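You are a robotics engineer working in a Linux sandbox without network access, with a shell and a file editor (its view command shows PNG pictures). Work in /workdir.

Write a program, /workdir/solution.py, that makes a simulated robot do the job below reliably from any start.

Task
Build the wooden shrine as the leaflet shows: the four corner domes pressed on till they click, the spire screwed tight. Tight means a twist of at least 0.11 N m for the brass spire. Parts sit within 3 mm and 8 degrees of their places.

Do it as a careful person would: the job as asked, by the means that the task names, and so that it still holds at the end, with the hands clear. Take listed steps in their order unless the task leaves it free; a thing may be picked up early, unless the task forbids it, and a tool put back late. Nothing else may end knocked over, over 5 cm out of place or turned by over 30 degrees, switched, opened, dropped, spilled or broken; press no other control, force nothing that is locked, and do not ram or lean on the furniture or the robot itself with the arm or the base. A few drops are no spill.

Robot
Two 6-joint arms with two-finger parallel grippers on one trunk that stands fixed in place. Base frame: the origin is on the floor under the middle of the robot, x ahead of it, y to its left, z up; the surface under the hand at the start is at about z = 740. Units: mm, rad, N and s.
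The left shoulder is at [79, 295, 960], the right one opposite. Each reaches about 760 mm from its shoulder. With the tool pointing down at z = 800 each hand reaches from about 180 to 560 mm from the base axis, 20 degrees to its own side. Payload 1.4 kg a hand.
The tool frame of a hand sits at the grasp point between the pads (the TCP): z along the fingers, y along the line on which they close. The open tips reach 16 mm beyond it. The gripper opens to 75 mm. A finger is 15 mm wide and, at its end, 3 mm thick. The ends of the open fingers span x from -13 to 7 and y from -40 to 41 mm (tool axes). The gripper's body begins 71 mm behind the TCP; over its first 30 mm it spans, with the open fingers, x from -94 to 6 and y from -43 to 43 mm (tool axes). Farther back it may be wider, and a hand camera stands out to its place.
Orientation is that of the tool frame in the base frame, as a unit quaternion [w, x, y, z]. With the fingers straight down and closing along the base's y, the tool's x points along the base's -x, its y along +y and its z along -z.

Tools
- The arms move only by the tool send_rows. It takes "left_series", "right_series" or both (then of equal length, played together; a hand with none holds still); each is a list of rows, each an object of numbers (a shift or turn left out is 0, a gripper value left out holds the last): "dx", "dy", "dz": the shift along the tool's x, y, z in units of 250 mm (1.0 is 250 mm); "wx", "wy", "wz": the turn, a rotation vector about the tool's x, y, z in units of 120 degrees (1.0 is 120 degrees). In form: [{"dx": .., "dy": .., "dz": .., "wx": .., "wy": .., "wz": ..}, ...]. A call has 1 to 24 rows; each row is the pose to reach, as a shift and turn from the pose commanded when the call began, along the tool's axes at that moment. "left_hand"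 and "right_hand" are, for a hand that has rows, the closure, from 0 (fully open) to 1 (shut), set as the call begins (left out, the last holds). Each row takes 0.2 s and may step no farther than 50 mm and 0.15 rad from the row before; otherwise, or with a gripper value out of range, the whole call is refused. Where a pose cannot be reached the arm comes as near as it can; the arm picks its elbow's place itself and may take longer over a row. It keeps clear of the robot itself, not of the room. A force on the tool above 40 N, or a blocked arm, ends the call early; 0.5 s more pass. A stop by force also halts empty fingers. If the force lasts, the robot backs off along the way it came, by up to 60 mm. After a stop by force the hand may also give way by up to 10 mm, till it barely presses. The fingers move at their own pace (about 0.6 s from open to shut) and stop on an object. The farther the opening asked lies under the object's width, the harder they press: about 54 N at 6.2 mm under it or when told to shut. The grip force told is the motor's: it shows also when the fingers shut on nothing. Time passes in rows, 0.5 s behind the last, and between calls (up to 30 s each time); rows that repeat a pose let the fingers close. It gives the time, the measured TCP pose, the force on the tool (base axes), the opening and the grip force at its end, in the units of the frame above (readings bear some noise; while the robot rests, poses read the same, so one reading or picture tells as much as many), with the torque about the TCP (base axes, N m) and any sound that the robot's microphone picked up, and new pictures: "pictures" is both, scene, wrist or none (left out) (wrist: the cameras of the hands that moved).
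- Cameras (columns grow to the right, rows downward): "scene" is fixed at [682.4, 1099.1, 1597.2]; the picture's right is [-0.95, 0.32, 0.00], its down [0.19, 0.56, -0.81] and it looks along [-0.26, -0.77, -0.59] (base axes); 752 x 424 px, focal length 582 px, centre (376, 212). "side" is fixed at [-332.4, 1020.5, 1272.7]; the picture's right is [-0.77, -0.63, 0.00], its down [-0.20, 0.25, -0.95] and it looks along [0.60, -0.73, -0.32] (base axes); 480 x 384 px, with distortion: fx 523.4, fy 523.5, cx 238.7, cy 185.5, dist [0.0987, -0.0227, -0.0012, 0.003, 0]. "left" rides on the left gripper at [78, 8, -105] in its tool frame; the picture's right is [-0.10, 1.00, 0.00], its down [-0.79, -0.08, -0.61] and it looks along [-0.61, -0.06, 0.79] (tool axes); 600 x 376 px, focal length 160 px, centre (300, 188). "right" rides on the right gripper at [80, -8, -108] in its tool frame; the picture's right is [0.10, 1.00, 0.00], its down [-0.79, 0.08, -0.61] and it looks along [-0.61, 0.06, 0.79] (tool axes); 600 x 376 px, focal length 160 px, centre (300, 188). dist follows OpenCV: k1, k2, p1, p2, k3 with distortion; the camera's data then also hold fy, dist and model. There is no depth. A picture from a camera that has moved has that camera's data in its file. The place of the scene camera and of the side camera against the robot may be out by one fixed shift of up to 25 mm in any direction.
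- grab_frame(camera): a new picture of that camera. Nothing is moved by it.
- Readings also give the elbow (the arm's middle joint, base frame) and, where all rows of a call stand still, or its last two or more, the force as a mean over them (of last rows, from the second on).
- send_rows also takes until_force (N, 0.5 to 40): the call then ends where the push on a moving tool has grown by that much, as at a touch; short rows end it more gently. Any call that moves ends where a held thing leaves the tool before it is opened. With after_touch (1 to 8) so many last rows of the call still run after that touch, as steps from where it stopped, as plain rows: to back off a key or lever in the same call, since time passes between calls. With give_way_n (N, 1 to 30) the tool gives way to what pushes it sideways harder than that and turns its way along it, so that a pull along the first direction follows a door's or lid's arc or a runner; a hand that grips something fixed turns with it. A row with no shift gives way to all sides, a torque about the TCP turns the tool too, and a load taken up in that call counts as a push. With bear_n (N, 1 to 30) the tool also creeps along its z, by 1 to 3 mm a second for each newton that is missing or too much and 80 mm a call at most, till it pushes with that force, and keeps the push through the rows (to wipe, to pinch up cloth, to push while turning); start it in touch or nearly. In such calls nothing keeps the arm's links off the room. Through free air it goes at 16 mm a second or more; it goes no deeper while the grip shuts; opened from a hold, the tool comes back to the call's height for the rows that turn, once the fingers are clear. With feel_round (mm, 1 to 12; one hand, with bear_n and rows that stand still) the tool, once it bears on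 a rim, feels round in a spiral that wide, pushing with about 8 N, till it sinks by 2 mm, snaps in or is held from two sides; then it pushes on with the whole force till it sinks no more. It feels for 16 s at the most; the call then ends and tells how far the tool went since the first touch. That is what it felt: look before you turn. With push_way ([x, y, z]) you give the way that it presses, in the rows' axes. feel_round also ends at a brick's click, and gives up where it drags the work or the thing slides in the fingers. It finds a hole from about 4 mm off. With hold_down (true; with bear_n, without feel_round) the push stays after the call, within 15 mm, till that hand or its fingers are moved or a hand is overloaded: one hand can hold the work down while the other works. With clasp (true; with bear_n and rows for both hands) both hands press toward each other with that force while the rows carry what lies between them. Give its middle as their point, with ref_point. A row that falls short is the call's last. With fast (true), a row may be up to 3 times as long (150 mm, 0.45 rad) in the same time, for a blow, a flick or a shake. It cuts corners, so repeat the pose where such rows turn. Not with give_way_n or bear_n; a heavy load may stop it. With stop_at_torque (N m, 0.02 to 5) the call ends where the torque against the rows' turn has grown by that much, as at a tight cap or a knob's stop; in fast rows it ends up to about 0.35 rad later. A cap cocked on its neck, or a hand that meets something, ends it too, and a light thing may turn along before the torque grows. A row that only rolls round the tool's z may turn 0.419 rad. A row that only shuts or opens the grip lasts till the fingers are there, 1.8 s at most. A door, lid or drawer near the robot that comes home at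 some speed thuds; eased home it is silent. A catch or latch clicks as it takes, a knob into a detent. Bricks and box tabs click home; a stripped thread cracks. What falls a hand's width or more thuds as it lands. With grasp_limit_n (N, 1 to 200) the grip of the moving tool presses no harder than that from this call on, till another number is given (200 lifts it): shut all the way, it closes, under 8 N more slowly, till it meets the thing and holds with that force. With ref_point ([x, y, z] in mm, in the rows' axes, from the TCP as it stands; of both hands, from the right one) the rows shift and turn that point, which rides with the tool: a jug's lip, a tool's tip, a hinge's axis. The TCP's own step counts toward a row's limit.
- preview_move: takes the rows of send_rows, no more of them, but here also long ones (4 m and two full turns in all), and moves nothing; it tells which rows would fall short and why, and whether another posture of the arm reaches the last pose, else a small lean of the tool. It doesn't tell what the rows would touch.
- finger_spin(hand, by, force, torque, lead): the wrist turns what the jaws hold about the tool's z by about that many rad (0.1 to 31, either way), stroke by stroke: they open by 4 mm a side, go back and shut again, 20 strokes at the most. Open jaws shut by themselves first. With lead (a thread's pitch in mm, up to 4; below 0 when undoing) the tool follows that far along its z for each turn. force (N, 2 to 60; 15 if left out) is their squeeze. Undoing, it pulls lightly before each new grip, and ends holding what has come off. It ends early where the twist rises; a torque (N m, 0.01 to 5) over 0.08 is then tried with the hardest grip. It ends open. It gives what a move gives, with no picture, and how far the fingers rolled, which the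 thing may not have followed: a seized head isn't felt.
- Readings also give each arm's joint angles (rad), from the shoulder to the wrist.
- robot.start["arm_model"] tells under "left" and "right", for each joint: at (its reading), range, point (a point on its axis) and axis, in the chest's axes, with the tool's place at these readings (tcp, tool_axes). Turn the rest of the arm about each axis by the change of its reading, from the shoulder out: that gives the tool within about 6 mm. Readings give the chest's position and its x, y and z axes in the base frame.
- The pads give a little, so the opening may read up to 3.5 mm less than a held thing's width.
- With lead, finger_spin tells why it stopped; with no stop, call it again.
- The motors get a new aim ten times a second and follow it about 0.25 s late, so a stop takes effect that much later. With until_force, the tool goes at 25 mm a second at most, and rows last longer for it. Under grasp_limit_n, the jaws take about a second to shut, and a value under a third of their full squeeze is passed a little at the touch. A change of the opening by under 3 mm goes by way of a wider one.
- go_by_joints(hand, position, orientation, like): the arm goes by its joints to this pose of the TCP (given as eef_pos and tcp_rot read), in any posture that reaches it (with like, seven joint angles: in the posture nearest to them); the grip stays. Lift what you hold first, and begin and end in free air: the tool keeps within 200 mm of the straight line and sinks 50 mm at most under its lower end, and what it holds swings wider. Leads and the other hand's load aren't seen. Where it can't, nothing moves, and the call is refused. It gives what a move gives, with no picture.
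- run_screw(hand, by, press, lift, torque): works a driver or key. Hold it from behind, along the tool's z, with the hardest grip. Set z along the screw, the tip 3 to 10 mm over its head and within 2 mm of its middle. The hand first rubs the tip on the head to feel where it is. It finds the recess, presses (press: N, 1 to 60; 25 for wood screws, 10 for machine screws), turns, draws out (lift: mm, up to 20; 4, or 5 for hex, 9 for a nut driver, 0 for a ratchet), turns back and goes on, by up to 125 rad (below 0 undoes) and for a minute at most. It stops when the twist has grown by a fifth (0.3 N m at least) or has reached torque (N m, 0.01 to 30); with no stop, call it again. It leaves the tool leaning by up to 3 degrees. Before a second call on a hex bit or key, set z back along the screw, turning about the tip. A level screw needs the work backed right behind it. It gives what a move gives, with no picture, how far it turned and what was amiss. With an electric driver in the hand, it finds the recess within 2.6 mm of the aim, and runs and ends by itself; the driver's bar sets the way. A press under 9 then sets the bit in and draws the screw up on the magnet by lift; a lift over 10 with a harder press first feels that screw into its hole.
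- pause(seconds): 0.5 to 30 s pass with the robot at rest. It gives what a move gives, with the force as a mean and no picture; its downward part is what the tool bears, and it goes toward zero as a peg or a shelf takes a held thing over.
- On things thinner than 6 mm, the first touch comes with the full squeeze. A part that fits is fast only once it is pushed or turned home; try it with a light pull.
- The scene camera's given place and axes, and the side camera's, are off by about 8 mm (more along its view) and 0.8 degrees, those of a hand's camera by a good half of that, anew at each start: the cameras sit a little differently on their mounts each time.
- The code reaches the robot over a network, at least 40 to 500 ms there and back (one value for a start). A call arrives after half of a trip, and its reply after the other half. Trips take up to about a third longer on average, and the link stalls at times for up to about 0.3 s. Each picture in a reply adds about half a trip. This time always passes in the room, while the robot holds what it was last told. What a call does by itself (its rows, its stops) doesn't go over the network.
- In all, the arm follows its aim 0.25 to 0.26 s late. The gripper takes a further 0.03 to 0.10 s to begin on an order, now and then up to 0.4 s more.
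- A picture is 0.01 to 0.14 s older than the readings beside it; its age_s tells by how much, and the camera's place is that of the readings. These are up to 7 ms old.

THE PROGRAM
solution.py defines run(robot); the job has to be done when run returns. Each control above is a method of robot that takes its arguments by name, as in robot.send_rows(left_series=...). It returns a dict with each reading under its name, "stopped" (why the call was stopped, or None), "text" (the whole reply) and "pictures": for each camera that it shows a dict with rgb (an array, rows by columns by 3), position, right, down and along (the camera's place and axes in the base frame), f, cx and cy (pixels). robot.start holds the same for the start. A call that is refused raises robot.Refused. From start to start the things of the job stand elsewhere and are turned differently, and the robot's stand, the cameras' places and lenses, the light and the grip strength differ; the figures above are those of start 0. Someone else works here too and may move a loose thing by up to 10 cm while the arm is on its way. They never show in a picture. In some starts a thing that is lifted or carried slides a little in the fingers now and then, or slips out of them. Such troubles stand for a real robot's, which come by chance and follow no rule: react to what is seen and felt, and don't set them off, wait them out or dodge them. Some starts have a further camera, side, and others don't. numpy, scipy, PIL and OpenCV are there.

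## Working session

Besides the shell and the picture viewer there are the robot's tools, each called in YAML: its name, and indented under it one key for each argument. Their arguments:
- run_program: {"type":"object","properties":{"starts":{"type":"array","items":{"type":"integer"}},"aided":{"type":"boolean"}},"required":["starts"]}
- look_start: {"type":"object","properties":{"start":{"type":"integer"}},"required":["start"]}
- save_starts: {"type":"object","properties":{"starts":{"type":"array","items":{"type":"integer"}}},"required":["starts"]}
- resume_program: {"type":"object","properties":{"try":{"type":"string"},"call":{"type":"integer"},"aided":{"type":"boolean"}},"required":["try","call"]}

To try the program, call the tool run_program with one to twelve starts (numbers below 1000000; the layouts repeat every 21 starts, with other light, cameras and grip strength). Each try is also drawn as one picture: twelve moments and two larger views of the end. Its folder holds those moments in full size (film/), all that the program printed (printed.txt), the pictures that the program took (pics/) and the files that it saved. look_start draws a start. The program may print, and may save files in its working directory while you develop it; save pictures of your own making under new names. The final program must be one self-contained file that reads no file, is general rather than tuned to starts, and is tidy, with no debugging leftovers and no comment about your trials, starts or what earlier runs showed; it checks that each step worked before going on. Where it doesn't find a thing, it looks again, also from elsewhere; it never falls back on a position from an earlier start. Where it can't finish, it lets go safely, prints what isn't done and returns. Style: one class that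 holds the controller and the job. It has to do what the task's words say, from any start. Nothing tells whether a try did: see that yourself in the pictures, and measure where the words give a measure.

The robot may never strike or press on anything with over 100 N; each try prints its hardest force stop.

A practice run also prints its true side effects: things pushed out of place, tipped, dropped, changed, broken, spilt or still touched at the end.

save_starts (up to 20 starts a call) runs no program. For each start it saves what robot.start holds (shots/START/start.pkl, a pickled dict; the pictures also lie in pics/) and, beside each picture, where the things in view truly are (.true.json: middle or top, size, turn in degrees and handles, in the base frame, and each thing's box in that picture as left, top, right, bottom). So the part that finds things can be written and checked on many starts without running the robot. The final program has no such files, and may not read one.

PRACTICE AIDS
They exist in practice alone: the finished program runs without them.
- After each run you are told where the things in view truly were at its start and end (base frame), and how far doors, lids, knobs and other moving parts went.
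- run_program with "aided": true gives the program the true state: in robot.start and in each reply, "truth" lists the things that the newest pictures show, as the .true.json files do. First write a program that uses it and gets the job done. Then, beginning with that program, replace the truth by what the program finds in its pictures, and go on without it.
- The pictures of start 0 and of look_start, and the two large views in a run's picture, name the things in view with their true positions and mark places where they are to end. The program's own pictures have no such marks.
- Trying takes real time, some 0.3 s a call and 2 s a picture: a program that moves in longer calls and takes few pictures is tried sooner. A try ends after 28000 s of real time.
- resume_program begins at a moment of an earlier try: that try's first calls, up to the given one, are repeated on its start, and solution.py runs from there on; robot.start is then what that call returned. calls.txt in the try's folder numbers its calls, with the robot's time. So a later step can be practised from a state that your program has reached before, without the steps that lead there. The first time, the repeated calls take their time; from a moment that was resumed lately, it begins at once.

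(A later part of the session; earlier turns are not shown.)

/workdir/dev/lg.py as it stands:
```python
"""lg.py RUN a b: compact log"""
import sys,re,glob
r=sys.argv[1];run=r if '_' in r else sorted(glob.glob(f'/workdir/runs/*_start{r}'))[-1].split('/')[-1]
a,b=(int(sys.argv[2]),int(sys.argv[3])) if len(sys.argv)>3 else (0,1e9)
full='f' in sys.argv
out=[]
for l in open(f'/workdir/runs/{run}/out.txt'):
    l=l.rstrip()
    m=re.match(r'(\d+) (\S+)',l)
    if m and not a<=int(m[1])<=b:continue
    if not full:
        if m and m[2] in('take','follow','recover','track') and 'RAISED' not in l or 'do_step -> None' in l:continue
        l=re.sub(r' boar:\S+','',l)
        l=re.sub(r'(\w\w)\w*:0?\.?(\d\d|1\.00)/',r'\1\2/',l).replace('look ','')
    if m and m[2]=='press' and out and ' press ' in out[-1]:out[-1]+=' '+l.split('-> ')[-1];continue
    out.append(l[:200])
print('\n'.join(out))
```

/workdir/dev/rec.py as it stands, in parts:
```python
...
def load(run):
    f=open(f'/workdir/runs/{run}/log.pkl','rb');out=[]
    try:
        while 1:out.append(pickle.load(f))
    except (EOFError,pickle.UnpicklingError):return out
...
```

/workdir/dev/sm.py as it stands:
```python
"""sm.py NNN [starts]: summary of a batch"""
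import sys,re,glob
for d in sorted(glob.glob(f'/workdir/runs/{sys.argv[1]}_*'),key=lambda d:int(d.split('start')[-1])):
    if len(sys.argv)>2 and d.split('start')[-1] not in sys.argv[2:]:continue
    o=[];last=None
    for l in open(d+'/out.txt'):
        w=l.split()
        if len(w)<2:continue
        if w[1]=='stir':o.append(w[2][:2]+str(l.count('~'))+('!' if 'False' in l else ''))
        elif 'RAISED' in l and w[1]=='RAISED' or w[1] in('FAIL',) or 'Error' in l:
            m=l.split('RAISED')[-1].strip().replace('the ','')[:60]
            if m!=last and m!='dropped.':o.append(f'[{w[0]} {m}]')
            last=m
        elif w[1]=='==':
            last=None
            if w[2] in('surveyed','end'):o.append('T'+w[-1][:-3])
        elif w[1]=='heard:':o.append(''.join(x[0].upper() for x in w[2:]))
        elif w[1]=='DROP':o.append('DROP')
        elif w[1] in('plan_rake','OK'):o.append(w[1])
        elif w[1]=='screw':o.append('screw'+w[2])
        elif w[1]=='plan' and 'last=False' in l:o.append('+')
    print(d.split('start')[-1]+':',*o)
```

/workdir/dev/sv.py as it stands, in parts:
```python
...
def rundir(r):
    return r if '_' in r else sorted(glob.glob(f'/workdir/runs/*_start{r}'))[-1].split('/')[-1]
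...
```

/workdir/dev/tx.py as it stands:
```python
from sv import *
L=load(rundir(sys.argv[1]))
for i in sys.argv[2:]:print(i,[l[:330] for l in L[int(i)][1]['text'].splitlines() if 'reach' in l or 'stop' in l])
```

run_program:
  starts: [78,83,74,73,63,85,87,89,90,92,96,102]
  aided: true

```text
start 78: the program ran to its end; ended at 2002 s after 1409 calls; force stops 0; side effects: none; picture: runs/034_start78/film.png
truly, at the start (base frame, mm): shrine plinth middle [529.0, -10.0, 766.0], turned -90.0 degrees; red shrine seat middle [385.0, -60.0, 762.0], turned -4.0 degrees; fretted back screen middle [545.0, -310.0, 808.0], turned -90.0 degrees; side railing middle [470.0, -201.0, 776.0], turned -90.0 degrees; small shrine lamp middle [511.0, -442.0, 758.0], turned 180.0 degrees; side railing middle [470.0, -309.0, 776.0], turned -90.0 degrees; small shrine lamp middle [306.0, -164.0, 750.0], turned -88.0 degrees; shrine pillar middle [625.0, -227.0, 827.0], turned -90.0 degrees; shrine pillar middle [625.0, -279.0, 827.0], turned -90.0 degrees; shrine pillar middle [625.0, -331.0, 827.0], turned -90.0 degrees; shrine pillar middle [625.0, -383.0, 827.0], turned -90.0 degrees; shrine roof middle [570.0, 195.0, 791.0], turned -90.0 degrees; large tower tier middle [774.0, 289.0, 750.0], turned 97.0 degrees; middle tower tier middle [359.0, 309.0, 759.0], turned -22.0 degrees; small tower tier middle [389.0, 20.0, 759.0], turned -152.0 degrees; brass arch crest middle [545.0, -185.0, 772.0], turned -90.0 degrees
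truly, at the end (base frame, mm): shrine plinth middle [494.0, -14.0, 766.0], turned -115.0 degrees; red shrine seat middle [364.0, -285.0, 762.0], turned 179.0 degrees; fretted back screen middle [551.0, -40.0, 829.0], turned 65.0 degrees; side railing middle [533.0, 32.0, 797.0], turned 155.0 degrees; small shrine lamp middle [410.0, -39.0, 794.0], turned 163.0 degrees; side railing middle [484.0, -73.0, 797.0], turned -25.0 degrees; small shrine lamp middle [459.0, 66.0, 794.0], turned -64.0 degrees; shrine pillar middle [576.0, 13.0, 844.0], turned -25.0 degrees; shrine pillar middle [527.0, -93.0, 844.0], turned -25.0 degrees; shrine pillar middle [490.0, 52.0, 844.0], turned -25.0 degrees; shrine pillar middle [441.0, -53.0, 844.0], turned -115.0 degrees; shrine roof middle [509.0, -20.0, 940.0], turned -115.0 degrees; large tower tier middle [509.0, -21.0, 920.0], turned 65.0 degrees; middle tower tier middle [509.0, -20.0, 940.0], turned -115.0 degrees; small tower tier middle [509.0, -20.0, 960.0], turned 65.0 degrees; brass arch crest middle [460.0, 3.0, 920.0], turned -115.0 degrees
19 4 322

start 83: the program ran to its end; ended at 1587 s after 1046 calls; force stops 0; side effects: none; picture: runs/034_start83/film.png
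truly, at the start (base frame, mm): shrine plinth middle [479.0, -10.0, 766.0], turned -90.0 degrees; red shrine seat middle [266.0, 150.0, 758.0], turned -30.0 degrees; fretted back screen middle [495.0, -310.0, 808.0], turned -90.0 degrees; side railing middle [420.0, -201.0, 776.0], turned -90.0 degrees; small shrine lamp middle [559.0, -175.0, 767.0], turned 106.0 degrees; side railing middle [420.0, -309.0, 776.0], turned -90.0 degrees; small shrine lamp middle [410.0, -428.0, 758.0], turned 44.0 degrees; shrine pillar middle [575.0, -227.0, 827.0], turned -90.0 degrees; shrine pillar middle [575.0, -279.0, 827.0], turned -90.0 degrees; shrine pillar middle [575.0, -331.0, 827.0], turned -90.0 degrees; shrine pillar middle [575.0, -383.0, 827.0], turned -90.0 degrees; shrine roof middle [520.0, 195.0, 791.0], turned -90.0 degrees; large tower tier middle [715.0, 269.0, 750.0], turned -84.0 degrees; middle tower tier middle [360.0, 316.0, 759.0], turned -2.0 degrees; small tower tier middle [344.0, -29.0, 759.0], turned 152.0 degrees; brass arch crest middle [495.0, -185.0, 772.0], turned -90.0 degrees
truly, at the end (base frame, mm): shrine plinth middle [479.0, -10.0, 766.0], turned -90.0 degrees; red shrine seat middle [497.0, -9.0, 790.0], turned -90.0 degrees; fretted back screen middle [542.0, -9.0, 829.0], turned -90.0 degrees; side railing middle [495.0, 48.0, 797.0], turned 180.0 degrees; small shrine lamp middle [413.0, 48.0, 794.0], turned 62.0 degrees; side railing middle [495.0, -68.0, 797.0], turned 180.0 degrees; small shrine lamp middle [413.0, -68.0, 794.0], turned 73.0 degrees; shrine pillar middle [542.0, 49.0, 844.0], turned -90.0 degrees; shrine pillar middle [542.0, -68.0, 844.0], turned -91.0 degrees; shrine pillar middle [448.0, 49.0, 844.0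], turned -90.0 degrees; shrine pillar middle [448.0, -67.0, 844.0], turned -90.0 degrees; shrine roof middle [495.0, -9.0, 940.0], turned -91.0 degrees; large tower tier middle [495.0, -9.0, 920.0], turned -91.0 degrees; middle tower tier middle [496.0, -10.0, 940.0], turned -90.0 degrees; small tower tier middle [496.0, -9.0, 960.0], turned 90.0 degrees; brass arch crest middle [441.0, -9.0, 920.0], turned -91.0 degrees
20 4 226

start 74: the program ran to its end; ended at 1531 s after 1047 calls; force stops 0; side effects: none; picture: runs/034_start74/film.png
truly, at the start (base frame, mm): shrine plinth middle [500.0, -93.0, 766.0], turned -179.0 degrees; red shrine seat middle [364.0, -40.0, 762.0], turned 6.0 degrees; fretted back screen middle [495.0, -360.0, 808.0], turned -90.0 degrees; side railing middle [420.0, -251.0, 776.0], turned -90.0 degrees; small shrine lamp middle [327.0, -414.0, 767.0], turned -56.0 degrees; side railing middle [420.0, -359.0, 776.0], turned -90.0 degrees; small shrine lamp middle [364.0, -144.0, 767.0], turned -10.0 degrees; shrine pillar middle [575.0, -277.0, 827.0], turned -90.0 degrees; shrine pillar middle [575.0, -329.0, 827.0], turned -90.0 degrees; shrine pillar middle [575.0, -381.0, 827.0], turned -90.0 degrees; shrine pillar middle [575.0, -433.0, 827.0], turned -90.0 degrees; shrine roof middle [520.0, 145.0, 791.0], turned -90.0 degrees; large tower tier middle [631.0, 337.0, 755.0], turned 90.0 degrees; middle tower tier middle [451.0, 308.0, 759.0], turned -127.0 degrees; small tower tier middle [356.0, 261.0, 759.0], turned -145.0 degrees; brass arch crest middle [495.0, -235.0, 772.0], turned -90.0 degrees
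truly, at the end (base frame, mm): shrine plinth middle [498.0, -92.0, 766.0], turned 171.0 degrees; red shrine seat middle [495.0, -110.0, 790.0], turned -9.0 degrees; fretted back screen middle [488.0, -155.0, 829.0], turned -9.0 degrees; side railing middle [553.0, -117.0, 797.0], turned -99.0 degrees; small shrine lamp middle [451.0, -19.0, 794.0], turned 71.0 degrees; side railing middle [438.0, -100.0, 797.0], turned -99.0 degrees; small shrine lamp middle [565.0, -36.0, 794.0], turned 44.0 degrees; shrine pillar middle [546.0, -163.0, 844.0], turned -99.0 degrees; shrine pillar middle [432.0, -145.0, 844.0], turned -99.0 degrees; shrine pillar middle [561.0, -70.0, 844.0], turned -99.0 degrees; shrine pillar middle [446.0, -52.0, 844.0], turned -99.0 degrees; shrine roof middle [497.0, -108.0, 940.0], turned 171.0 degrees; large tower tier middle [496.0, -108.0, 920.0], turned -10.0 degrees; middle tower tier middle [496.0, -108.0, 940.0], turned 170.0 degrees; small tower tier middle [496.0, -108.0, 960.0], turned 170.0 degrees; brass arch crest middle [506.0, -55.0, 920.0], turned 171.0 degrees
20 4 208

start 73: the program ran to its end; ended at 2177 s after 1202 calls; force stops 0; side effects: none; picture: runs/034_start73/film.png
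truly, at the start (base frame, mm): shrine plinth middle [429.0, 40.0, 766.0], turned -90.0 degrees; red shrine seat middle [294.0, -51.0, 762.0], turned 79.0 degrees; fretted back screen middle [445.0, -260.0, 808.0], turned -90.0 degrees; side railing middle [370.0, -151.0, 776.0], turned -90.0 degrees; small shrine lamp middle [587.0, -321.0, 750.0], turned 91.0 degrees; side railing middle [370.0, -259.0, 776.0], turned -90.0 degrees; small shrine lamp middle [208.0, -12.0, 758.0], turned -116.0 degrees; shrine pillar middle [525.0, -177.0, 827.0], turned -90.0 degrees; shrine pillar middle [525.0, -229.0, 827.0], turned -90.0 degrees; shrine pillar middle [525.0, -281.0, 827.0], turned -90.0 degrees; shrine pillar middle [525.0, -333.0, 827.0], turned -90.0 degrees; shrine roof middle [467.0, 220.0, 791.0], turned -8.0 degrees; large tower tier middle [670.0, 288.0, 750.0], turned -8.0 degrees; middle tower tier middle [387.0, 419.0, 759.0], turned 166.0 degrees; small tower tier middle [278.0, 377.0, 759.0], turned 52.0 degrees; brass arch crest middle [445.0, -135.0, 772.0], turned -90.0 degrees
truly, at the end (base frame, mm): shrine plinth middle [429.0, 40.0, 766.0], turned -90.0 degrees; red shrine seat middle [447.0, 40.0, 790.0], turned 90.0 degrees; fretted back screen middle [492.0, 40.0, 829.0], turned -90.0 degrees; side railing middle [445.0, 98.0, 797.0], turned 0.0 degrees; small shrine lamp middle [364.0, -18.0, 794.0], turned 108.0 degrees; side railing middle [445.0, -18.0, 797.0], turned 180.0 degrees; small shrine lamp middle [363.0, 98.0, 794.0], turned -86.0 degrees; shrine pillar middle [493.0, 98.0, 844.0], turned 0.0 degrees; shrine pillar middle [493.0, -18.0, 844.0], turned 0.0 degrees; shrine pillar middle [398.0, -18.0, 844.0], turned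 -90.0 degrees; shrine pillar middle [399.0, 98.0, 844.0], turned 90.0 degrees; shrine roof middle [446.0, 39.0, 940.0], turned -90.0 degrees; large tower tier middle [446.0, 39.0, 920.0], turned -90.0 degrees; middle tower tier middle [446.0, 39.0, 940.0], turned 90.0 degrees; small tower tier middle [446.0, 39.0, 960.0], turned 89.0 degrees; brass arch crest middle [392.0, 39.0, 920.0], turned -90.0 degrees
20 4 238

start 63: the program ran to its end; ended at 1336 s after 1016 calls; force stops 0; side effects: none; picture: runs/034_start63/film.png
truly, at the start (base frame, mm): shrine plinth middle [479.0, 40.0, 766.0], turned -90.0 degrees; red shrine seat middle [318.0, 36.0, 762.0], turned -103.0 degrees; fretted back screen middle [495.0, -260.0, 808.0], turned -90.0 degrees; side railing middle [420.0, -151.0, 776.0], turned -90.0 degrees; small shrine lamp middle [597.0, -429.0, 758.0], turned -32.0 degrees; side railing middle [420.0, -259.0, 776.0], turned -90.0 degrees; small shrine lamp middle [326.0, -333.0, 767.0], turned 8.0 degrees; shrine pillar middle [575.0, -177.0, 827.0], turned -90.0 degrees; shrine pillar middle [575.0, -229.0, 827.0], turned -90.0 degrees; shrine pillar middle [575.0, -281.0, 827.0], turned -90.0 degrees; shrine pillar middle [575.0, -333.0, 827.0], turned -90.0 degrees; shrine roof middle [520.0, 245.0, 791.0], turned -90.0 degrees; large tower tier middle [374.0, 415.0, 759.0], turned -98.0 degrees; middle tower tier middle [533.0, 448.0, 757.0], turned 25.0 degrees; small tower tier middle [443.0, 432.0, 759.0], turned 99.0 degrees; brass arch crest middle [495.0, -135.0, 772.0], turned -90.0 degrees
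truly, at the end (base frame, mm): shrine plinth middle [479.0, 40.0, 766.0], turned -90.0 degrees; red shrine seat middle [498.0, 39.0, 790.0], turned -90.0 degrees; fretted back screen middle [542.0, 40.0, 829.0], turned -90.0 degrees; side railing middle [495.0, 98.0, 797.0], turned 0.0 degrees; small shrine lamp middle [413.0, -18.0, 794.0], turned 29.0 degrees; side railing middle [495.0, -18.0, 797.0], turned 180.0 degrees; small shrine lamp middle [413.0, 97.0, 794.0], turned 127.0 degrees; shrine pillar middle [543.0, 97.0, 844.0], turned -90.0 degrees; shrine pillar middle [542.0, -19.0, 844.0], turned -90.0 degrees; shrine pillar middle [449.0, 98.0, 844.0], turned -1.0 degrees; shrine pillar middle [448.0, -18.0, 844.0], turned -90.0 degrees; shrine roof middle [496.0, 39.0, 940.0], turned -91.0 degrees; large tower tier middle [496.0, 39.0, 920.0], turned -91.0 degrees; middle tower tier middle [496.0, 39.0, 940.0], turned -91.0 degrees; small tower tier middle [496.0, 39.0, 960.0], turned 93.0 degrees; brass arch crest middle [442.0, 39.0, 920.0], turned -91.0 degrees
20 4 177

start 85: the program ran to its end; ended at 1075 s after 669 calls; force stops 0; side effects: none; picture: runs/034_start85/film.png
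truly, at the start (base frame, mm): shrine plinth middle [479.0, -110.0, 766.0], turned -90.0 degrees; red shrine seat middle [256.0, -344.0, 753.0], turned 85.0 degrees; fretted back screen middle [495.0, -410.0, 808.0], turned -90.0 degrees; side railing middle [420.0, -301.0, 776.0], turned -90.0 degrees; small shrine lamp middle [433.0, -229.0, 767.0], turned 169.0 degrees; side railing middle [420.0, -409.0, 776.0], turned -90.0 degrees; small shrine lamp middle [650.0, -473.0, 758.0], turned -6.0 degrees; shrine pillar middle [575.0, -327.0, 827.0], turned -90.0 degrees; shrine pillar middle [575.0, -379.0, 827.0], turned -90.0 degrees; shrine pillar middle [575.0, -431.0, 827.0], turned -90.0 degrees; shrine pillar middle [575.0, -483.0, 827.0], turned -90.0 degrees; shrine roof middle [520.0, 95.0, 791.0], turned -90.0 degrees; large tower tier middle [326.0, 247.0, 759.0], turned 28.0 degrees; middle tower tier middle [390.0, 79.0, 759.0], turned -84.0 degrees; small tower tier middle [453.0, 236.0, 759.0], turned 163.0 degrees; brass arch crest middle [495.0, -285.0, 772.0], turned -90.0 degrees
truly, at the end (base frame, mm): shrine plinth middle [479.0, -110.0, 766.0], turned -90.0 degrees; red shrine seat middle [497.0, -110.0, 790.0], turned 90.0 degrees; fretted back screen middle [542.0, -110.0, 829.0], turned 90.0 degrees; side railing middle [495.0, -52.0, 797.0], turned 180.0 degrees; small shrine lamp middle [413.0, -52.0, 794.0], turned 177.0 degrees; side railing middle [495.0, -168.0, 797.0], turned 0.0 degrees; small shrine lamp middle [413.0, -168.0, 794.0], turned 45.0 degrees; shrine pillar middle [542.0, -52.0, 844.0], turned -90.0 degrees; shrine pillar middle [542.0, -168.0, 844.0], turned -91.0 degrees; shrine pillar middle [448.0, -168.0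, 845.0], turned -90.0 degrees; shrine pillar middle [448.0, -52.0, 844.0], turned -90.0 degrees; shrine roof middle [495.0, -110.0, 940.0], turned -90.0 degrees; large tower tier middle [326.0, 247.0, 759.0], turned 28.0 degrees; middle tower tier middle [390.0, 79.0, 759.0], turned -84.0 degrees; small tower tier middle [453.0, 236.0, 759.0], turned 163.0 degrees; brass arch crest middle [495.0, -286.0, 772.0], turned -90.0 degrees
15 4 195

start 87: the program ran to its end; ended at 1440 s after 1070 calls; force stops 0; side effects: none; picture: runs/034_start87/film.png
truly, at the start (base frame, mm): shrine plinth middle [479.0, -160.0, 766.0], turned -90.0 degrees; red shrine seat middle [263.0, -489.0, 753.0], turned -180.0 degrees; fretted back screen middle [495.0, -460.0, 808.0], turned -90.0 degrees; side railing middle [420.0, -351.0, 776.0], turned -90.0 degrees; small shrine lamp middle [374.0, -276.0, 767.0], turned -47.0 degrees; side railing middle [420.0, -459.0, 776.0], turned -90.0 degrees; small shrine lamp middle [256.0, -242.0, 758.0], turned -141.0 degrees; shrine pillar middle [575.0, -377.0, 827.0], turned -90.0 degrees; shrine pillar middle [575.0, -429.0, 827.0], turned -90.0 degrees; shrine pillar middle [575.0, -481.0, 827.0], turned -90.0 degrees; shrine pillar middle [575.0, -533.0, 827.0], turned -90.0 degrees; shrine roof middle [520.0, 45.0, 791.0], turned -90.0 degrees; large tower tier middle [405.0, 2.0, 759.0], turned -85.0 degrees; middle tower tier middle [481.0, 250.0, 757.0], turned -110.0 degrees; small tower tier middle [400.0, 105.0, 759.0], turned -90.0 degrees; brass arch crest middle [495.0, -335.0, 772.0], turned -90.0 degrees
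truly, at the end (base frame, mm): shrine plinth middle [474.0, -163.0, 766.0], turned -97.0 degrees; red shrine seat middle [492.0, -166.0, 790.0], turned -97.0 degrees; fretted back screen middle [537.0, -171.0, 829.0], turned 83.0 degrees; side railing middle [498.0, -108.0, 797.0], turned -7.0 degrees; small shrine lamp middle [416.0, -97.0, 794.0], turned 48.0 degrees; side railing middle [483.0, -222.0, 797.0], turned -7.0 degrees; small shrine lamp middle [401.0, -212.0, 794.0], turned 141.0 degrees; shrine pillar middle [545.0, -113.0, 844.0], turned -7.0 degrees; shrine pillar middle [530.0, -228.0, 844.0], turned -8.0 degrees; shrine pillar middle [451.0, -101.0, 844.0], turned -97.0 degrees; shrine pillar middle [436.0, -216.0, 844.0], turned -97.0 degrees; shrine roof middle [491.0, -165.0, 940.0], turned -98.0 degrees; large tower tier middle [491.0, -165.0, 920.0], turned 82.0 degrees; middle tower tier middle [491.0, -165.0, 940.0], turned 82.0 degrees; small tower tier middle [491.0, -165.0, 960.0], turned -98.0 degrees; brass arch crest middle [437.0, -157.0, 920.0], turned -98.0 degrees
20 4 218

start 89: the program ran to its end; ended at 1291 s after 656 calls; force stops 0; side effects: none; picture: runs/034_start89/film.png
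truly, at the start (base frame, mm): shrine plinth middle [529.0, -10.0, 766.0], turned -90.0 degrees; red shrine seat middle [326.0, -82.0, 759.0], turned -119.0 degrees; fretted back screen middle [545.0, -310.0, 808.0], turned -90.0 degrees; side railing middle [470.0, -201.0, 776.0], turned -90.0 degrees; small shrine lamp middle [349.0, -378.0, 767.0], turned 21.0 degrees; side railing middle [470.0, -309.0, 776.0], turned -90.0 degrees; small shrine lamp middle [385.0, -167.0, 767.0], turned -16.0 degrees; shrine pillar middle [625.0, -227.0, 827.0], turned -90.0 degrees; shrine pillar middle [625.0, -279.0, 827.0], turned -90.0 degrees; shrine pillar middle [625.0, -331.0, 827.0], turned -90.0 degrees; shrine pillar middle [625.0, -383.0, 827.0], turned -90.0 degrees; shrine roof middle [570.0, 195.0, 791.0], turned -90.0 degrees; large tower tier middle [639.0, 402.0, 757.0], turned 151.0 degrees; middle tower tier middle [488.0, 336.0, 759.0], turned -180.0 degrees; small tower tier middle [374.0, -5.0, 759.0], turned -99.0 degrees; brass arch crest middle [545.0, -185.0, 772.0], turned -90.0 degrees
truly, at the end (base frame, mm): shrine plinth middle [492.0, -12.0, 766.0], turned -115.0 degrees; red shrine seat middle [508.0, -20.0, 790.0], turned -115.0 degrees; fretted back screen middle [545.0, -36.0, 829.0], turned 65.0 degrees; side railing middle [531.0, 34.0, 797.0], turned 155.0 degrees; small shrine lamp middle [407.0, -38.0, 794.0], turned 10.0 degrees; side railing middle [482.0, -71.0, 797.0], turned -25.0 degrees; small shrine lamp middle [456.0, 68.0, 794.0], turned -43.0 degrees; shrine pillar middle [573.0, 14.0, 844.0], turned -25.0 degrees; shrine pillar middle [495.0, -176.0, 773.0], turned -116.0 degrees; shrine pillar middle [524.0, -91.0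, 844.0], turned -115.0 degrees; shrine pillar middle [488.0, 53.0, 844.0], turned -25.0 degrees; shrine roof middle [570.0, 195.0, 791.0], turned -90.0 degrees; large tower tier middle [639.0, 403.0, 757.0], turned 151.0 degrees; middle tower tier middle [488.0, 336.0, 759.0], turned -180.0 degrees; small tower tier middle [399.0, 452.0, 750.0], turned -26.0 degrees; brass arch crest middle [545.0, -185.0, 772.0], turned -90.0 degrees
9 0 285

start 90: the program ran to its end; ended at 1372 s after 825 calls; force stops 0; side effects: none; picture: runs/034_start90/film.png
truly, at the start (base frame, mm): shrine plinth middle [429.0, -160.0, 766.0], turned -90.0 degrees; red shrine seat middle [348.0, -550.0, 762.0], turned -97.0 degrees; fretted back screen middle [445.0, -460.0, 808.0], turned -90.0 degrees; side railing middle [370.0, -351.0, 776.0], turned -90.0 degrees; small shrine lamp middle [211.0, -225.0, 758.0], turned 146.0 degrees; side railing middle [370.0, -459.0, 776.0], turned -90.0 degrees; small shrine lamp middle [415.0, -579.0, 758.0], turned -154.0 degrees; shrine pillar middle [525.0, -377.0, 827.0], turned -90.0 degrees; shrine pillar middle [525.0, -429.0, 827.0], turned -90.0 degrees; shrine pillar middle [525.0, -481.0, 827.0], turned -90.0 degrees; shrine pillar middle [525.0, -533.0, 827.0], turned -90.0 degrees; shrine roof middle [380.0, 40.0, 791.0], turned 17.0 degrees; large tower tier middle [501.0, 244.0, 758.0], turned -122.0 degrees; middle tower tier middle [681.0, 170.0, 750.0], turned 32.0 degrees; small tower tier middle [312.0, 212.0, 759.0], turned -65.0 degrees; brass arch crest middle [445.0, -335.0, 772.0], turned -90.0 degrees
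truly, at the end (base frame, mm): shrine plinth middle [429.0, -160.0, 766.0], turned -90.0 degrees; red shrine seat middle [447.0, -160.0, 790.0], turned -90.0 degrees; fretted back screen middle [492.0, -160.0, 829.0], turned 90.0 degrees; side railing middle [445.0, -218.0, 797.0], turned 0.0 degrees; small shrine lamp middle [364.0, -102.0, 794.0], turned -142.0 degrees; side railing middle [370.0, -459.0, 776.0], turned -90.0 degrees; small shrine lamp middle [363.0, -219.0, 794.0], turned -36.0 degrees; shrine pillar middle [492.0, -102.0, 844.0], turned 0.0 degrees; shrine pillar middle [492.0, -218.0, 844.0], turned -90.0 degrees; shrine pillar middle [398.0, -102.0, 844.0], turned -90.0 degrees; shrine pillar middle [398.0, -218.0, 844.0], turned -90.0 degrees; shrine roof middle [445.0, -160.0, 940.0], turned -90.0 degrees; large tower tier middle [445.0, -160.0, 920.0], turned 89.0 degrees; middle tower tier middle [681.0, 170.0, 750.0], turned 32.0 degrees; small tower tier middle [312.0, 212.0, 759.0], turned -65.0 degrees; brass arch crest middle [445.0, -335.0, 772.0], turned -90.0 degrees
14 4 249

start 92: the program ran to its end; ended at 1390 s after 988 calls; force stops 0; side effects: none; picture: runs/034_start92/film.png
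truly, at the start (base frame, mm): shrine plinth middle [479.0, -160.0, 766.0], turned -90.0 degrees; red shrine seat middle [279.0, -449.0, 760.0], turned -47.0 degrees; fretted back screen middle [495.0, -460.0, 808.0], turned -90.0 degrees; side railing middle [420.0, -351.0, 776.0], turned -90.0 degrees; small shrine lamp middle [373.0, -340.0, 767.0], turned 35.0 degrees; side railing middle [420.0, -459.0, 776.0], turned -90.0 degrees; small shrine lamp middle [529.0, -513.0, 767.0], turned 170.0 degrees; shrine pillar middle [575.0, -377.0, 827.0], turned -90.0 degrees; shrine pillar middle [575.0, -429.0, 827.0], turned -90.0 degrees; shrine pillar middle [575.0, -481.0, 827.0], turned -90.0 degrees; shrine pillar middle [575.0, -533.0, 827.0], turned -90.0 degrees; shrine roof middle [520.0, 45.0, 791.0], turned -90.0 degrees; large tower tier middle [567.0, 221.0, 759.0], turned 23.0 degrees; middle tower tier middle [442.0, 176.0, 759.0], turned 178.0 degrees; small tower tier middle [326.0, 209.0, 759.0], turned 175.0 degrees; brass arch crest middle [495.0, -335.0, 772.0], turned -90.0 degrees
truly, at the end (base frame, mm): shrine plinth middle [479.0, -160.0, 766.0], turned -90.0 degrees; red shrine seat middle [497.0, -160.0, 790.0], turned -90.0 degrees; fretted back screen middle [542.0, -160.0, 829.0], turned 90.0 degrees; side railing middle [495.0, -102.0, 797.0], turned 0.0 degrees; small shrine lamp middle [413.0, -103.0, 794.0], turned 138.0 degrees; side railing middle [495.0, -218.0, 797.0], turned 0.0 degrees; small shrine lamp middle [414.0, -219.0, 794.0], turned 138.0 degrees; shrine pillar middle [543.0, -102.0, 844.0], turned -90.0 degrees; shrine pillar middle [543.0, -219.0, 844.0], turned -91.0 degrees; shrine pillar middle [449.0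, -102.0, 844.0], turned -91.0 degrees; shrine pillar middle [448.0, -218.0, 844.0], turned -90.0 degrees; shrine roof middle [496.0, -160.0, 940.0], turned -91.0 degrees; large tower tier middle [496.0, -160.0, 920.0], turned 89.0 degrees; middle tower tier middle [495.0, -160.0, 940.0], turned 89.0 degrees; small tower tier middle [496.0, -160.0, 960.0], turned 89.0 degrees; brass arch crest middle [441.0, -159.0, 920.0], turned -90.0 degrees
20 4 199

start 96: the program ran to its end; ended at 2090 s after 1472 calls; force stops 0; side effects: none; picture: runs/034_start96/film.png
truly, at the start (base frame, mm): shrine plinth middle [429.0, -160.0, 766.0], turned -90.0 degrees; red shrine seat middle [292.0, -191.0, 762.0], turned -176.0 degrees; fretted back screen middle [445.0, -460.0, 808.0], turned -90.0 degrees; side railing middle [370.0, -351.0, 776.0], turned -90.0 degrees; small shrine lamp middle [406.0, -571.0, 758.0], turned -19.0 degrees; side railing middle [370.0, -459.0, 776.0], turned -90.0 degrees; small shrine lamp middle [305.0, -534.0, 767.0], turned 119.0 degrees; shrine pillar middle [525.0, -377.0, 827.0], turned -90.0 degrees; shrine pillar middle [525.0, -429.0, 827.0], turned -90.0 degrees; shrine pillar middle [525.0, -481.0, 827.0], turned -90.0 degrees; shrine pillar middle [525.0, -533.0, 827.0], turned -90.0 degrees; shrine roof middle [470.0, 45.0, 791.0], turned -90.0 degrees; large tower tier middle [453.0, 270.0, 755.0], turned 151.0 degrees; middle tower tier middle [245.0, 189.0, 759.0], turned -74.0 degrees; small tower tier middle [351.0, 166.0, 759.0], turned -126.0 degrees; brass arch crest middle [445.0, -335.0, 772.0], turned -90.0 degrees
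truly, at the end (base frame, mm): shrine plinth middle [429.0, -160.0, 766.0], turned -90.0 degrees; red shrine seat middle [447.0, -160.0, 790.0], turned 90.0 degrees; fretted back screen middle [492.0, -160.0, 829.0], turned 90.0 degrees; side railing middle [445.0, -102.0, 797.0], turned 0.0 degrees; small shrine lamp middle [363.0, -218.0, 794.0], turned 89.0 degrees; side railing middle [445.0, -218.0, 797.0], turned 0.0 degrees; small shrine lamp middle [363.0, -102.0, 794.0], turned 134.0 degrees; shrine pillar middle [493.0, -102.0, 844.0], turned 0.0 degrees; shrine pillar middle [493.0, -218.0, 844.0], turned -90.0 degrees; shrine pillar middle [399.0, -101.0, 844.0], turned -90.0 degrees; shrine pillar middle [398.0, -218.0, 844.0], turned -90.0 degrees; shrine roof middle [446.0, -159.0, 940.0], turned -90.0 degrees; large tower tier middle [446.0, -160.0, 920.0], turned -90.0 degrees; middle tower tier middle [446.0, -159.0, 940.0], turned -91.0 degrees; small tower tier middle [446.0, -159.0, 960.0], turned -91.0 degrees; brass arch crest middle [392.0, -159.0, 920.0], turned -91.0 degrees
20 4 289

start 102: the program ran to its end; ended at 1418 s after 864 calls; force stops 0; side effects: none; picture: runs/034_start102/film.png
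truly, at the start (base frame, mm): shrine plinth middle [479.0, -110.0, 766.0], turned -90.0 degrees; red shrine seat middle [316.0, -229.0, 762.0], turned 142.0 degrees; fretted back screen middle [495.0, -410.0, 808.0], turned -90.0 degrees; side railing middle [420.0, -301.0, 776.0], turned -90.0 degrees; small shrine lamp middle [462.0, -339.0, 767.0], turned -135.0 degrees; side railing middle [420.0, -409.0, 776.0], turned -90.0 degrees; small shrine lamp middle [426.0, -529.0, 758.0], turned -98.0 degrees; shrine pillar middle [575.0, -327.0, 827.0], turned -90.0 degrees; shrine pillar middle [575.0, -379.0, 827.0], turned -90.0 degrees; shrine pillar middle [575.0, -431.0, 827.0], turned -90.0 degrees; shrine pillar middle [575.0, -483.0, 827.0], turned -90.0 degrees; shrine roof middle [520.0, 95.0, 791.0], turned -90.0 degrees; large tower tier middle [605.0, 306.0, 757.0], turned 137.0 degrees; middle tower tier middle [315.0, 250.0, 759.0], turned -87.0 degrees; small tower tier middle [272.0, -95.0, 755.0], turned -68.0 degrees; brass arch crest middle [495.0, -285.0, 772.0], turned -90.0 degrees
truly, at the end (base frame, mm): shrine plinth middle [479.0, -110.0, 766.0], turned -90.0 degrees; red shrine seat middle [497.0, -110.0, 790.0], turned 90.0 degrees; fretted back screen middle [542.0, -110.0, 829.0], turned 90.0 degrees; side railing middle [495.0, -52.0, 797.0], turned 180.0 degrees; small shrine lamp middle [412.0, -52.0, 794.0], turned -102.0 degrees; side railing middle [495.0, -168.0, 797.0], turned 0.0 degrees; small shrine lamp middle [413.0, -168.0, 794.0], turned -59.0 degrees; shrine pillar middle [542.0, -52.0, 844.0], turned 0.0 degrees; shrine pillar middle [542.0, -168.0, 844.0], turned 0.0 degrees; shrine pillar middle [448.0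, -52.0, 844.0], turned -90.0 degrees; shrine pillar middle [448.0, -168.0, 844.0], turned -90.0 degrees; shrine roof middle [495.0, -110.0, 940.0], turned -90.0 degrees; large tower tier middle [495.0, -110.0, 920.0], turned -90.0 degrees; middle tower tier middle [495.0, -110.0, 940.0], turned -89.0 degrees; small tower tier middle [495.0, -110.0, 960.0], turned -90.0 degrees; brass arch crest middle [441.0, -110.0, 920.0], turned -90.0 degrees
19 4 293
```

```bash
cd /workdir/dev; python3 sm.py 034 | sed -E 's/ is not in fingers\.//g; s/ (se|ba|ra|la|pi|ro|do|mi|sm|sp|cr)[0-2] / /g; s/ (se|ba|ra|la|pi|ro|do|mi|sm|sp|cr)[0-2] / /g; s/plan_rake/R/g; s/ S / /g; s/ S / /g' | cut -c1-900
```

```text
63: T228 T228 se3 ba5! la0 pi0 S [601 stopped in row 12 (left hand): held thing left tool; command] [602 large tier] + sp0 screw19.28 OK T1335
73: T365 T365 DROP [139 seat] ra0 + + la4 DROP DROP [463 pillar] DROP [730 dome] R [893 arm falls short.] screw19.21 OK T2177
74: T231 T260 DROP [171 railing] DROP T [196 railing] + pi0 DROP + + S R + screw19.31 OK T1531
78: T297 + DROP [136 seat] + + T513 [302 seat is nowhere to be seen.] [346 GAVE UP seat] + DROP [466 lamp] la4 DROP [531 lamp] DROP DROP [699 pillar] + [909 stopped in row 2 (left hand): held thing left tool; commande] [910 dome] R R + sp0 screw19.36 [1409 1409 FAIL Not done: seat is not fitted.] T2001
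83: T275 T275 DROP ra0 [232 stopped in row 8 (right hand): held thing left tool; command] [233 lamp] + pi1 DROP T [533 dome] R R DROP [758 small tier] screw19.28 OK T1586
85: T242 T242 ra0 la3 + DROP T [302 pillar] pi0 ro4 + [513 arm falls short.] R [515 dome is out of reach.] + + [652 a move was refused: it found no way there; nothing moved.] [659 GAVE UP large tier] [660 660 FAIL Not done: large tier is not fitted; middle tier is ] T1074
87: T247 T282 DROP se3 ba5! la0 DROP DROP [482 dome] [586 dome] + + DROP screw19.24 OK T1439
89: T240 + T301 DROP [135 seat] ra0 DROP [376 pillar] R [559 pillar is out of reach.] R R R R R R [655 GAVE UP pillar] [656 656 FAIL Not done: pillar is not fitted; roof is not fitted;] T1290
90: T239 T239 DROP [164 railing] [185 roof cannot be laid aside.] [185 GAVE UP railing] [185 roof cannot be laid aside.] + + [211 railing was missed by fingers.] pi1 ro0 R [511 dome is out of reach.] R [525 arm falls short.] + DROP [559 dome] + DROP [664 large tier] [779 large tier is nowhere to be seen.] [824 GAVE UP large tier] [825 825 FAIL Not done: railing is not fitted; large tier is not ] T1372
92: T231 T231 DROP DROP [257 lamp] DROP ro0 + + S + sp1 screw19.28 OK T1390
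96: T349 T349 ra1 la3 [369 stopped in row 8 (right hand): held thing left tool; command] [370 pillar] + DROP P P do5! [617 dome does not go in.] do3 P P P do0 [745 dome does not go in.] do0 do0 do5! + + [1064 stopped in row 10 (right hand): held thing left tool; comman] [1065 large tier] + sp1 screw19.18 OK T2089
102: T249 T249 DROP [103 seat] ra0 pi0 DROP [374 pillar] pi5 DROP [497 dome] + + [677 middle tier is not where it was.] DROP [776 spire] R [792 spire is out of reach.] R R R R R [832 GAVE UP spire] [864 864 FAIL Not done: spire is not fitted.] T1418
```

```bash
cd /workdir/dev; python3 lg.py 85 644 661 | cut -c1-200 | head -14; python3 tr.py 85 646 660 | cut -c1-170; python3 tx.py 85 513 652 653 | cut -c1-500;  python3 tx.py 90 525 | cut -c1-400; python3 tx.py 73 893 | cut -c1-400
```

```text
645 heard: snap
645 stir dome True 0.5,-0.5,14.8 -1.4,0.8,5.3 -0.7,-0.2,-0.1
648 above 0.5 True
649 l pl00/0.0/0.0 ro79/0.0/0.1 do69/0.3/0.5
650 r pl80/1.6/0.2 ro86/0.3/0.0 do69/0.5/0.2
650 above 0.1 True
650 == step 15 large tier cpu 192 clock 1050.10
650 plan large tier15 -> <right w57 c10.1 last=True [ 0.  0. 12.] y-180 t0.0 lean45>
652 RAISED a move was refused: it found no way there; nothing moved.
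652 plan large tier15 -> <right w57 c10.3 last=True [ 0.  0. 12.] y-180 t0.0 lean45>
653 RAISED a move was refused: it found no way there; nothing moved.
653 plan large tier15 -> <right w57 c10.8 last=True [ 0.  0. 12.] y-180 t0.0 lean50>
654 RAISED a move was refused: it found no way there; nothing moved.
654 plan large tier15 -> <right w57 c12.3 last=True [ 0.  0. 12.] y-180 t0.0 lean45>
646 1 [ 446.9 -167.3  935.8] [-303.8   64.4   26.8] lag [ 39.3 -57.3  46.7  -1.1  21.   36.5] F [4.3 2.9 0.4] 
647 2 [ 446.6 -166.8  935.7] [-303.5   63.9   26.9] lag [ 39.2 -57.4  46.8  -1.2  21.   36.6] F [2.1 0.8 0.5] 
648 6 [ 431.5 -171.2  987.9] [-288.4   37.9   23.8] lag [ 31.5 -56.7  42.4   4.8  25.2  43.1] F [ 0.4 -1.7 -4.5] 
651 14 [ 300.2  373.3 1086.5] [-1.5  0.5  1.2] lag [ 0.4  0.2 -0.5  0.7 -0.3 -0.2] F [-0.4 -1.5 -2.4] 
652 16 [307.7 236.9 824.8] [-587.9 -385.7  -16.6] lag [103.6 -29.6  67.1 -32.5 -25.7 -11.8] F [-1.2 -3.5  0.5] room -1.05
653 1 [307.7 237.  824.9] [-597.2 -389.1  -26.9] lag [104.5 -26.1  65.9 -35.3 -26.7 -12.1] F [-0.7 -3.2  0.5] room -1.07
654 2 [307.7 237.  825. ] [-605.  -395.1  -41.6] lag [107.4 -19.4  67.  -48.  -32.2  -9.4] F [ 0.  -2.5  0.8] room -1.12
655 1 [307.7 237.1 825. ] [-614.7 -397.5  -51.8] lag [108.1 -15.6  65.  -51.  -33.2  -9. ] F [-1.7 -2.9  0.2] room -1.13
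656 2 [307.7 237.1 825. ] [-623.  -402.   -66.7] lag [-249.7   -7.2   64.3  -66.7  -38.5   -2.9] F [-1.1 -1.6 -0.7] room -1.12
657 1 [307.7 237.2 825. ] [-633.2 -403.4  -76.5] lag [-249.3   -3.3   61.4  -69.9  -39.1   -1.2] F [-0.8 -2.5  0.3] room -1.11
658 1 [307.7 237.2 825.1] [-643.4 -404.7  -86.4] lag [-249.     0.5   58.5  -72.9  -39.6    0.6] F [-0.6 -1.6 -0.3] room -1.11
659 2 [307.8 237.2 825.1] [-652.6 -407.4 -101.3] lag [-247.6   11.2   54.4  -94.5  -43.2   14.1] F [-0.3 -2.1  0. ] room -1.08
660 23 [ 301.4 -375.5 1083.4] [ -13.5   12.7 -288.9] lag [-17.8  45.3  27.  -14.7  41.6 111.2] F [ 3.3 -1.6  4. ] 
513 []
652 ["right hand out of reach, approached as far as the arm can: row 16 (row 16: the arm would meet the robot's body; short by 12.0 mm and 0.017 rad)"]
653 ["right hand out of reach, approached as far as the arm can: row 1 (row 1: the arm would meet the robot's body; short by 14.0 mm and 0.017 rad)"]
525 []
893 []
```

```bash
cd /workdir/dev; python3 tr.py 85 0 2000 | awk '{print}' | python3 -c "
import sys,re
p=0
for l in sys.stdin:
    v=[float(x) for x in re.findall(r'\[(.*?)\]',l)[1].split()]
    if max(map(abs,v))>45 and p<3:print(l[:150].rstrip());p+=1
"; python3 tx.py 85 512 | cut -c1-300;  python3 tx.py 90 524 | cut -c1-300; python3 tx.py 73 892 | cut -c1-300; python3 tr.py 85 510 517 | cut -c1-150; python3 tr.py 90 522 524 | cut -c1-150; python3 tr.py 73 890 892 | cut -c1-150
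```

```text
523 7 [ 296.9 -375.7 1085.3] [ 24.3  61.1 -16.2] lag [ 1.4  8.4 -2.2 12.3 34.6 78.6] F [-4.6  0.4 -5.9] room -0.09
527 10 [ 275.5 -260.4  825.9] [-62.3   7.6 -16.7] lag [-12.8   2.4   5.5  22.1  21.  101.6] F [0.5 0.6 1. ] room -0.25
540 24 [343.5 -19.6 817.3] [-352.2 -125.1    3. ] lag [111.9 -12.7  47.9  -7.4 -14.5 -43.7] F [-0.6 -1.8  2.2] room -1.07
512 ["right hand out of reach, approached as far as the arm can: row 1 (row 1: the arm would meet the robot's body; short by 3.0 mm and 0.0 rad)"]
524 ["right hand out of reach, approached as far as the arm can: row 12 (row 12: the arm would meet the robot's body; short by 5.0 mm and 0.0 rad)"]
892 ["left hand out of reach, approached as far as the arm can: row 1 (row 1: the arm would meet the robot's body; short by 4.0 mm and 0.0 rad)"]
510 4 [ 250.  -293.2  767.5] [-0.3  2.4  0.5] lag [ 0.4 -0.1  0.   0.1  0.3 -0.5] F [-3.1  0.2  1.7] 
512 1 [ 249.7 -290.9  764.5] [ 0.3  2.5 -2.3] lag [ 0.6  0.6  0.1 -0.8  0.1 -0.6] F [ 3.1 -3.2 -0.5] 
514 2 [ 249.5 -291.2  764.5] [0.2 0.3 0. ] lag [ 0.1 -0.1  0.1 -0.1  0.  -0.1] F [-0.4  0.1  0.3] 
515 6 [ 248.  -304.4  815.9] [2.7 0.3 2.4] lag [ 0.2 -0.3 -0.5  0.3 -0.  -0.3] F [-0.2  0.3 -1.8] 
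516 11 [ 252.7 -281.5  884.9] [-1.3 -0.   0.1] lag [ 0.1 -0.4  0.2  0.2 -0.1 -0.3] F [-0.7 -0.7 -1.2] 
523 14 [ 298.5  373.3 1086. ] [0.2 0.5 1.7] lag [ 0.4 -0.1 -0.3  0.1 -0.6 -0.6] F [-0.1 -0.9 -2.3] 
524 12 [208.5 -76.3 818.9] [-1.7  0.4 -6.9] lag [ 0.2  1.2  0.5 -1.2  0.2 -0.5] F [0.2 0.4 1. ] 
890 14 [268.1 367.9 817.5] [-77.6 -21.3 -16.2] lag [-22.4  18.9  -5.2  40.7  11.  122.7] F [ 2.5 -2.  -0.8] room -0.73
892 4 [269.1 371.6 809.6] [-91.   0. -43.] lag [-14.1  22.2   1.1  25.5  15.2 113.3] F [-1.  -0.2  1.3] room -0.55
```

```bash
cd /workdir/dev; python3 tr.py 85 516 527 | cut -c1-150; python3 - <<'E'
from sv import *
L=load(rundir('85'))
for i in (519,521,523):
    a,r=L[i];print(i,[ (k,len(v) if isinstance(v,list) else v) for k,v in a.items()],r['text'][:200].replace('\n','|'))
print(L[523][0][list(L[523][0])[0]][-1])
E
```

```text
516 11 [ 252.7 -281.5  884.9] [-1.3 -0.   0.1] lag [ 0.1 -0.4  0.2  0.2 -0.1 -0.3] F [-0.7 -0.7 -1.2] 
518 14 [ 237.4 -283.4  884.6] [ 5.3 -8.  -0.1] lag [-6.8 -2.3  1.6 -0.8 20.  62.9] F [1.4 0.4 0. ] 
520 6 [ 237.5 -283.6  884.5] [-15.8  -9.5  -1.7] lag [ -8.4 -24.1  13.3  -5.3  14.3  34.1] F [ 0.3  1.  -0.2] 
522 15 [ 231.3 -289.9  909.7] [  4.2 -29.4 -30. ] lag [-23.9   6.9   3.5   4.   32.8 104.8] F [-0.1 -0.3 -0.7] 
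523 7 [ 296.9 -375.7 1085.3] [ 24.3  61.1 -16.2] lag [ 1.4  8.4 -2.2 12.3 34.6 78.6] F [-4.6  0.4 -5.9] room -0.09
524 19 [ 220.7 -237.   926.3] [-2.4  0.9 -1.9] lag [-0.2 -0.5  1.3 -0.6  0.2  0.2] F [-1.   8.  -2.1] 
526 19 [ 299.2  372.4 1087.5] [-0.5  1.4  0.2] lag [ 0.5  0.3 -0.4  0.4 -0.4 -0.6] F [ 1.9 -1.   1.7] 
527 10 [ 275.5 -260.4  825.9] [-62.3   7.6 -16.7] lag [-12.8   2.4   5.5  22.1  21.  101.6] F [0.5 0.6 1. ] room -0.25
519 [('hand', 'right'), ('position', 3), ('orientation', 4)] clock: 845.3|left_eef_pos: [298.7, 375.2, 1085.4]|left_tcp_rot: [0.172, -0.143, 0.974, 0.025]|left_contact_force: [-0.2, -0.1, -0.1]|left_torque: [-0.01, -0.03, -0.01]|left_opening: 3.8|left_gripper_f
521 [('hand', 'right'), ('position', 3), ('orientation', 4)] clock: 847.3|left_eef_pos: [298.7, 375.2, 1085.5]|left_tcp_rot: [0.172, -0.143, 0.974, 0.025]|left_contact_force: [0.3, 0.8, -1.5]|left_torque: [-0.02, -0.04, -0.05]|left_opening: 3.8|left_gripper_for
523 [('right_series', 7)] clock: 851.2|left_eef_pos: [298.7, 375.2, 1085.6]|left_tcp_rot: [0.172, -0.143, 0.974, 0.025]|left_contact_force: [0.8, -0.6, -0.1]|left_torque: [-0.03, -0.01, -0.02]|left_opening: 3.8|left_gripper_fo
{'dx': -0.4707032057005274, 'dy': -0.3075801607365088, 'dz': -0.6132062827482, 'wx': 0.007376141660496736, 'wy': -0.056608462180969585, 'wz': 0.06845763526151442}
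```

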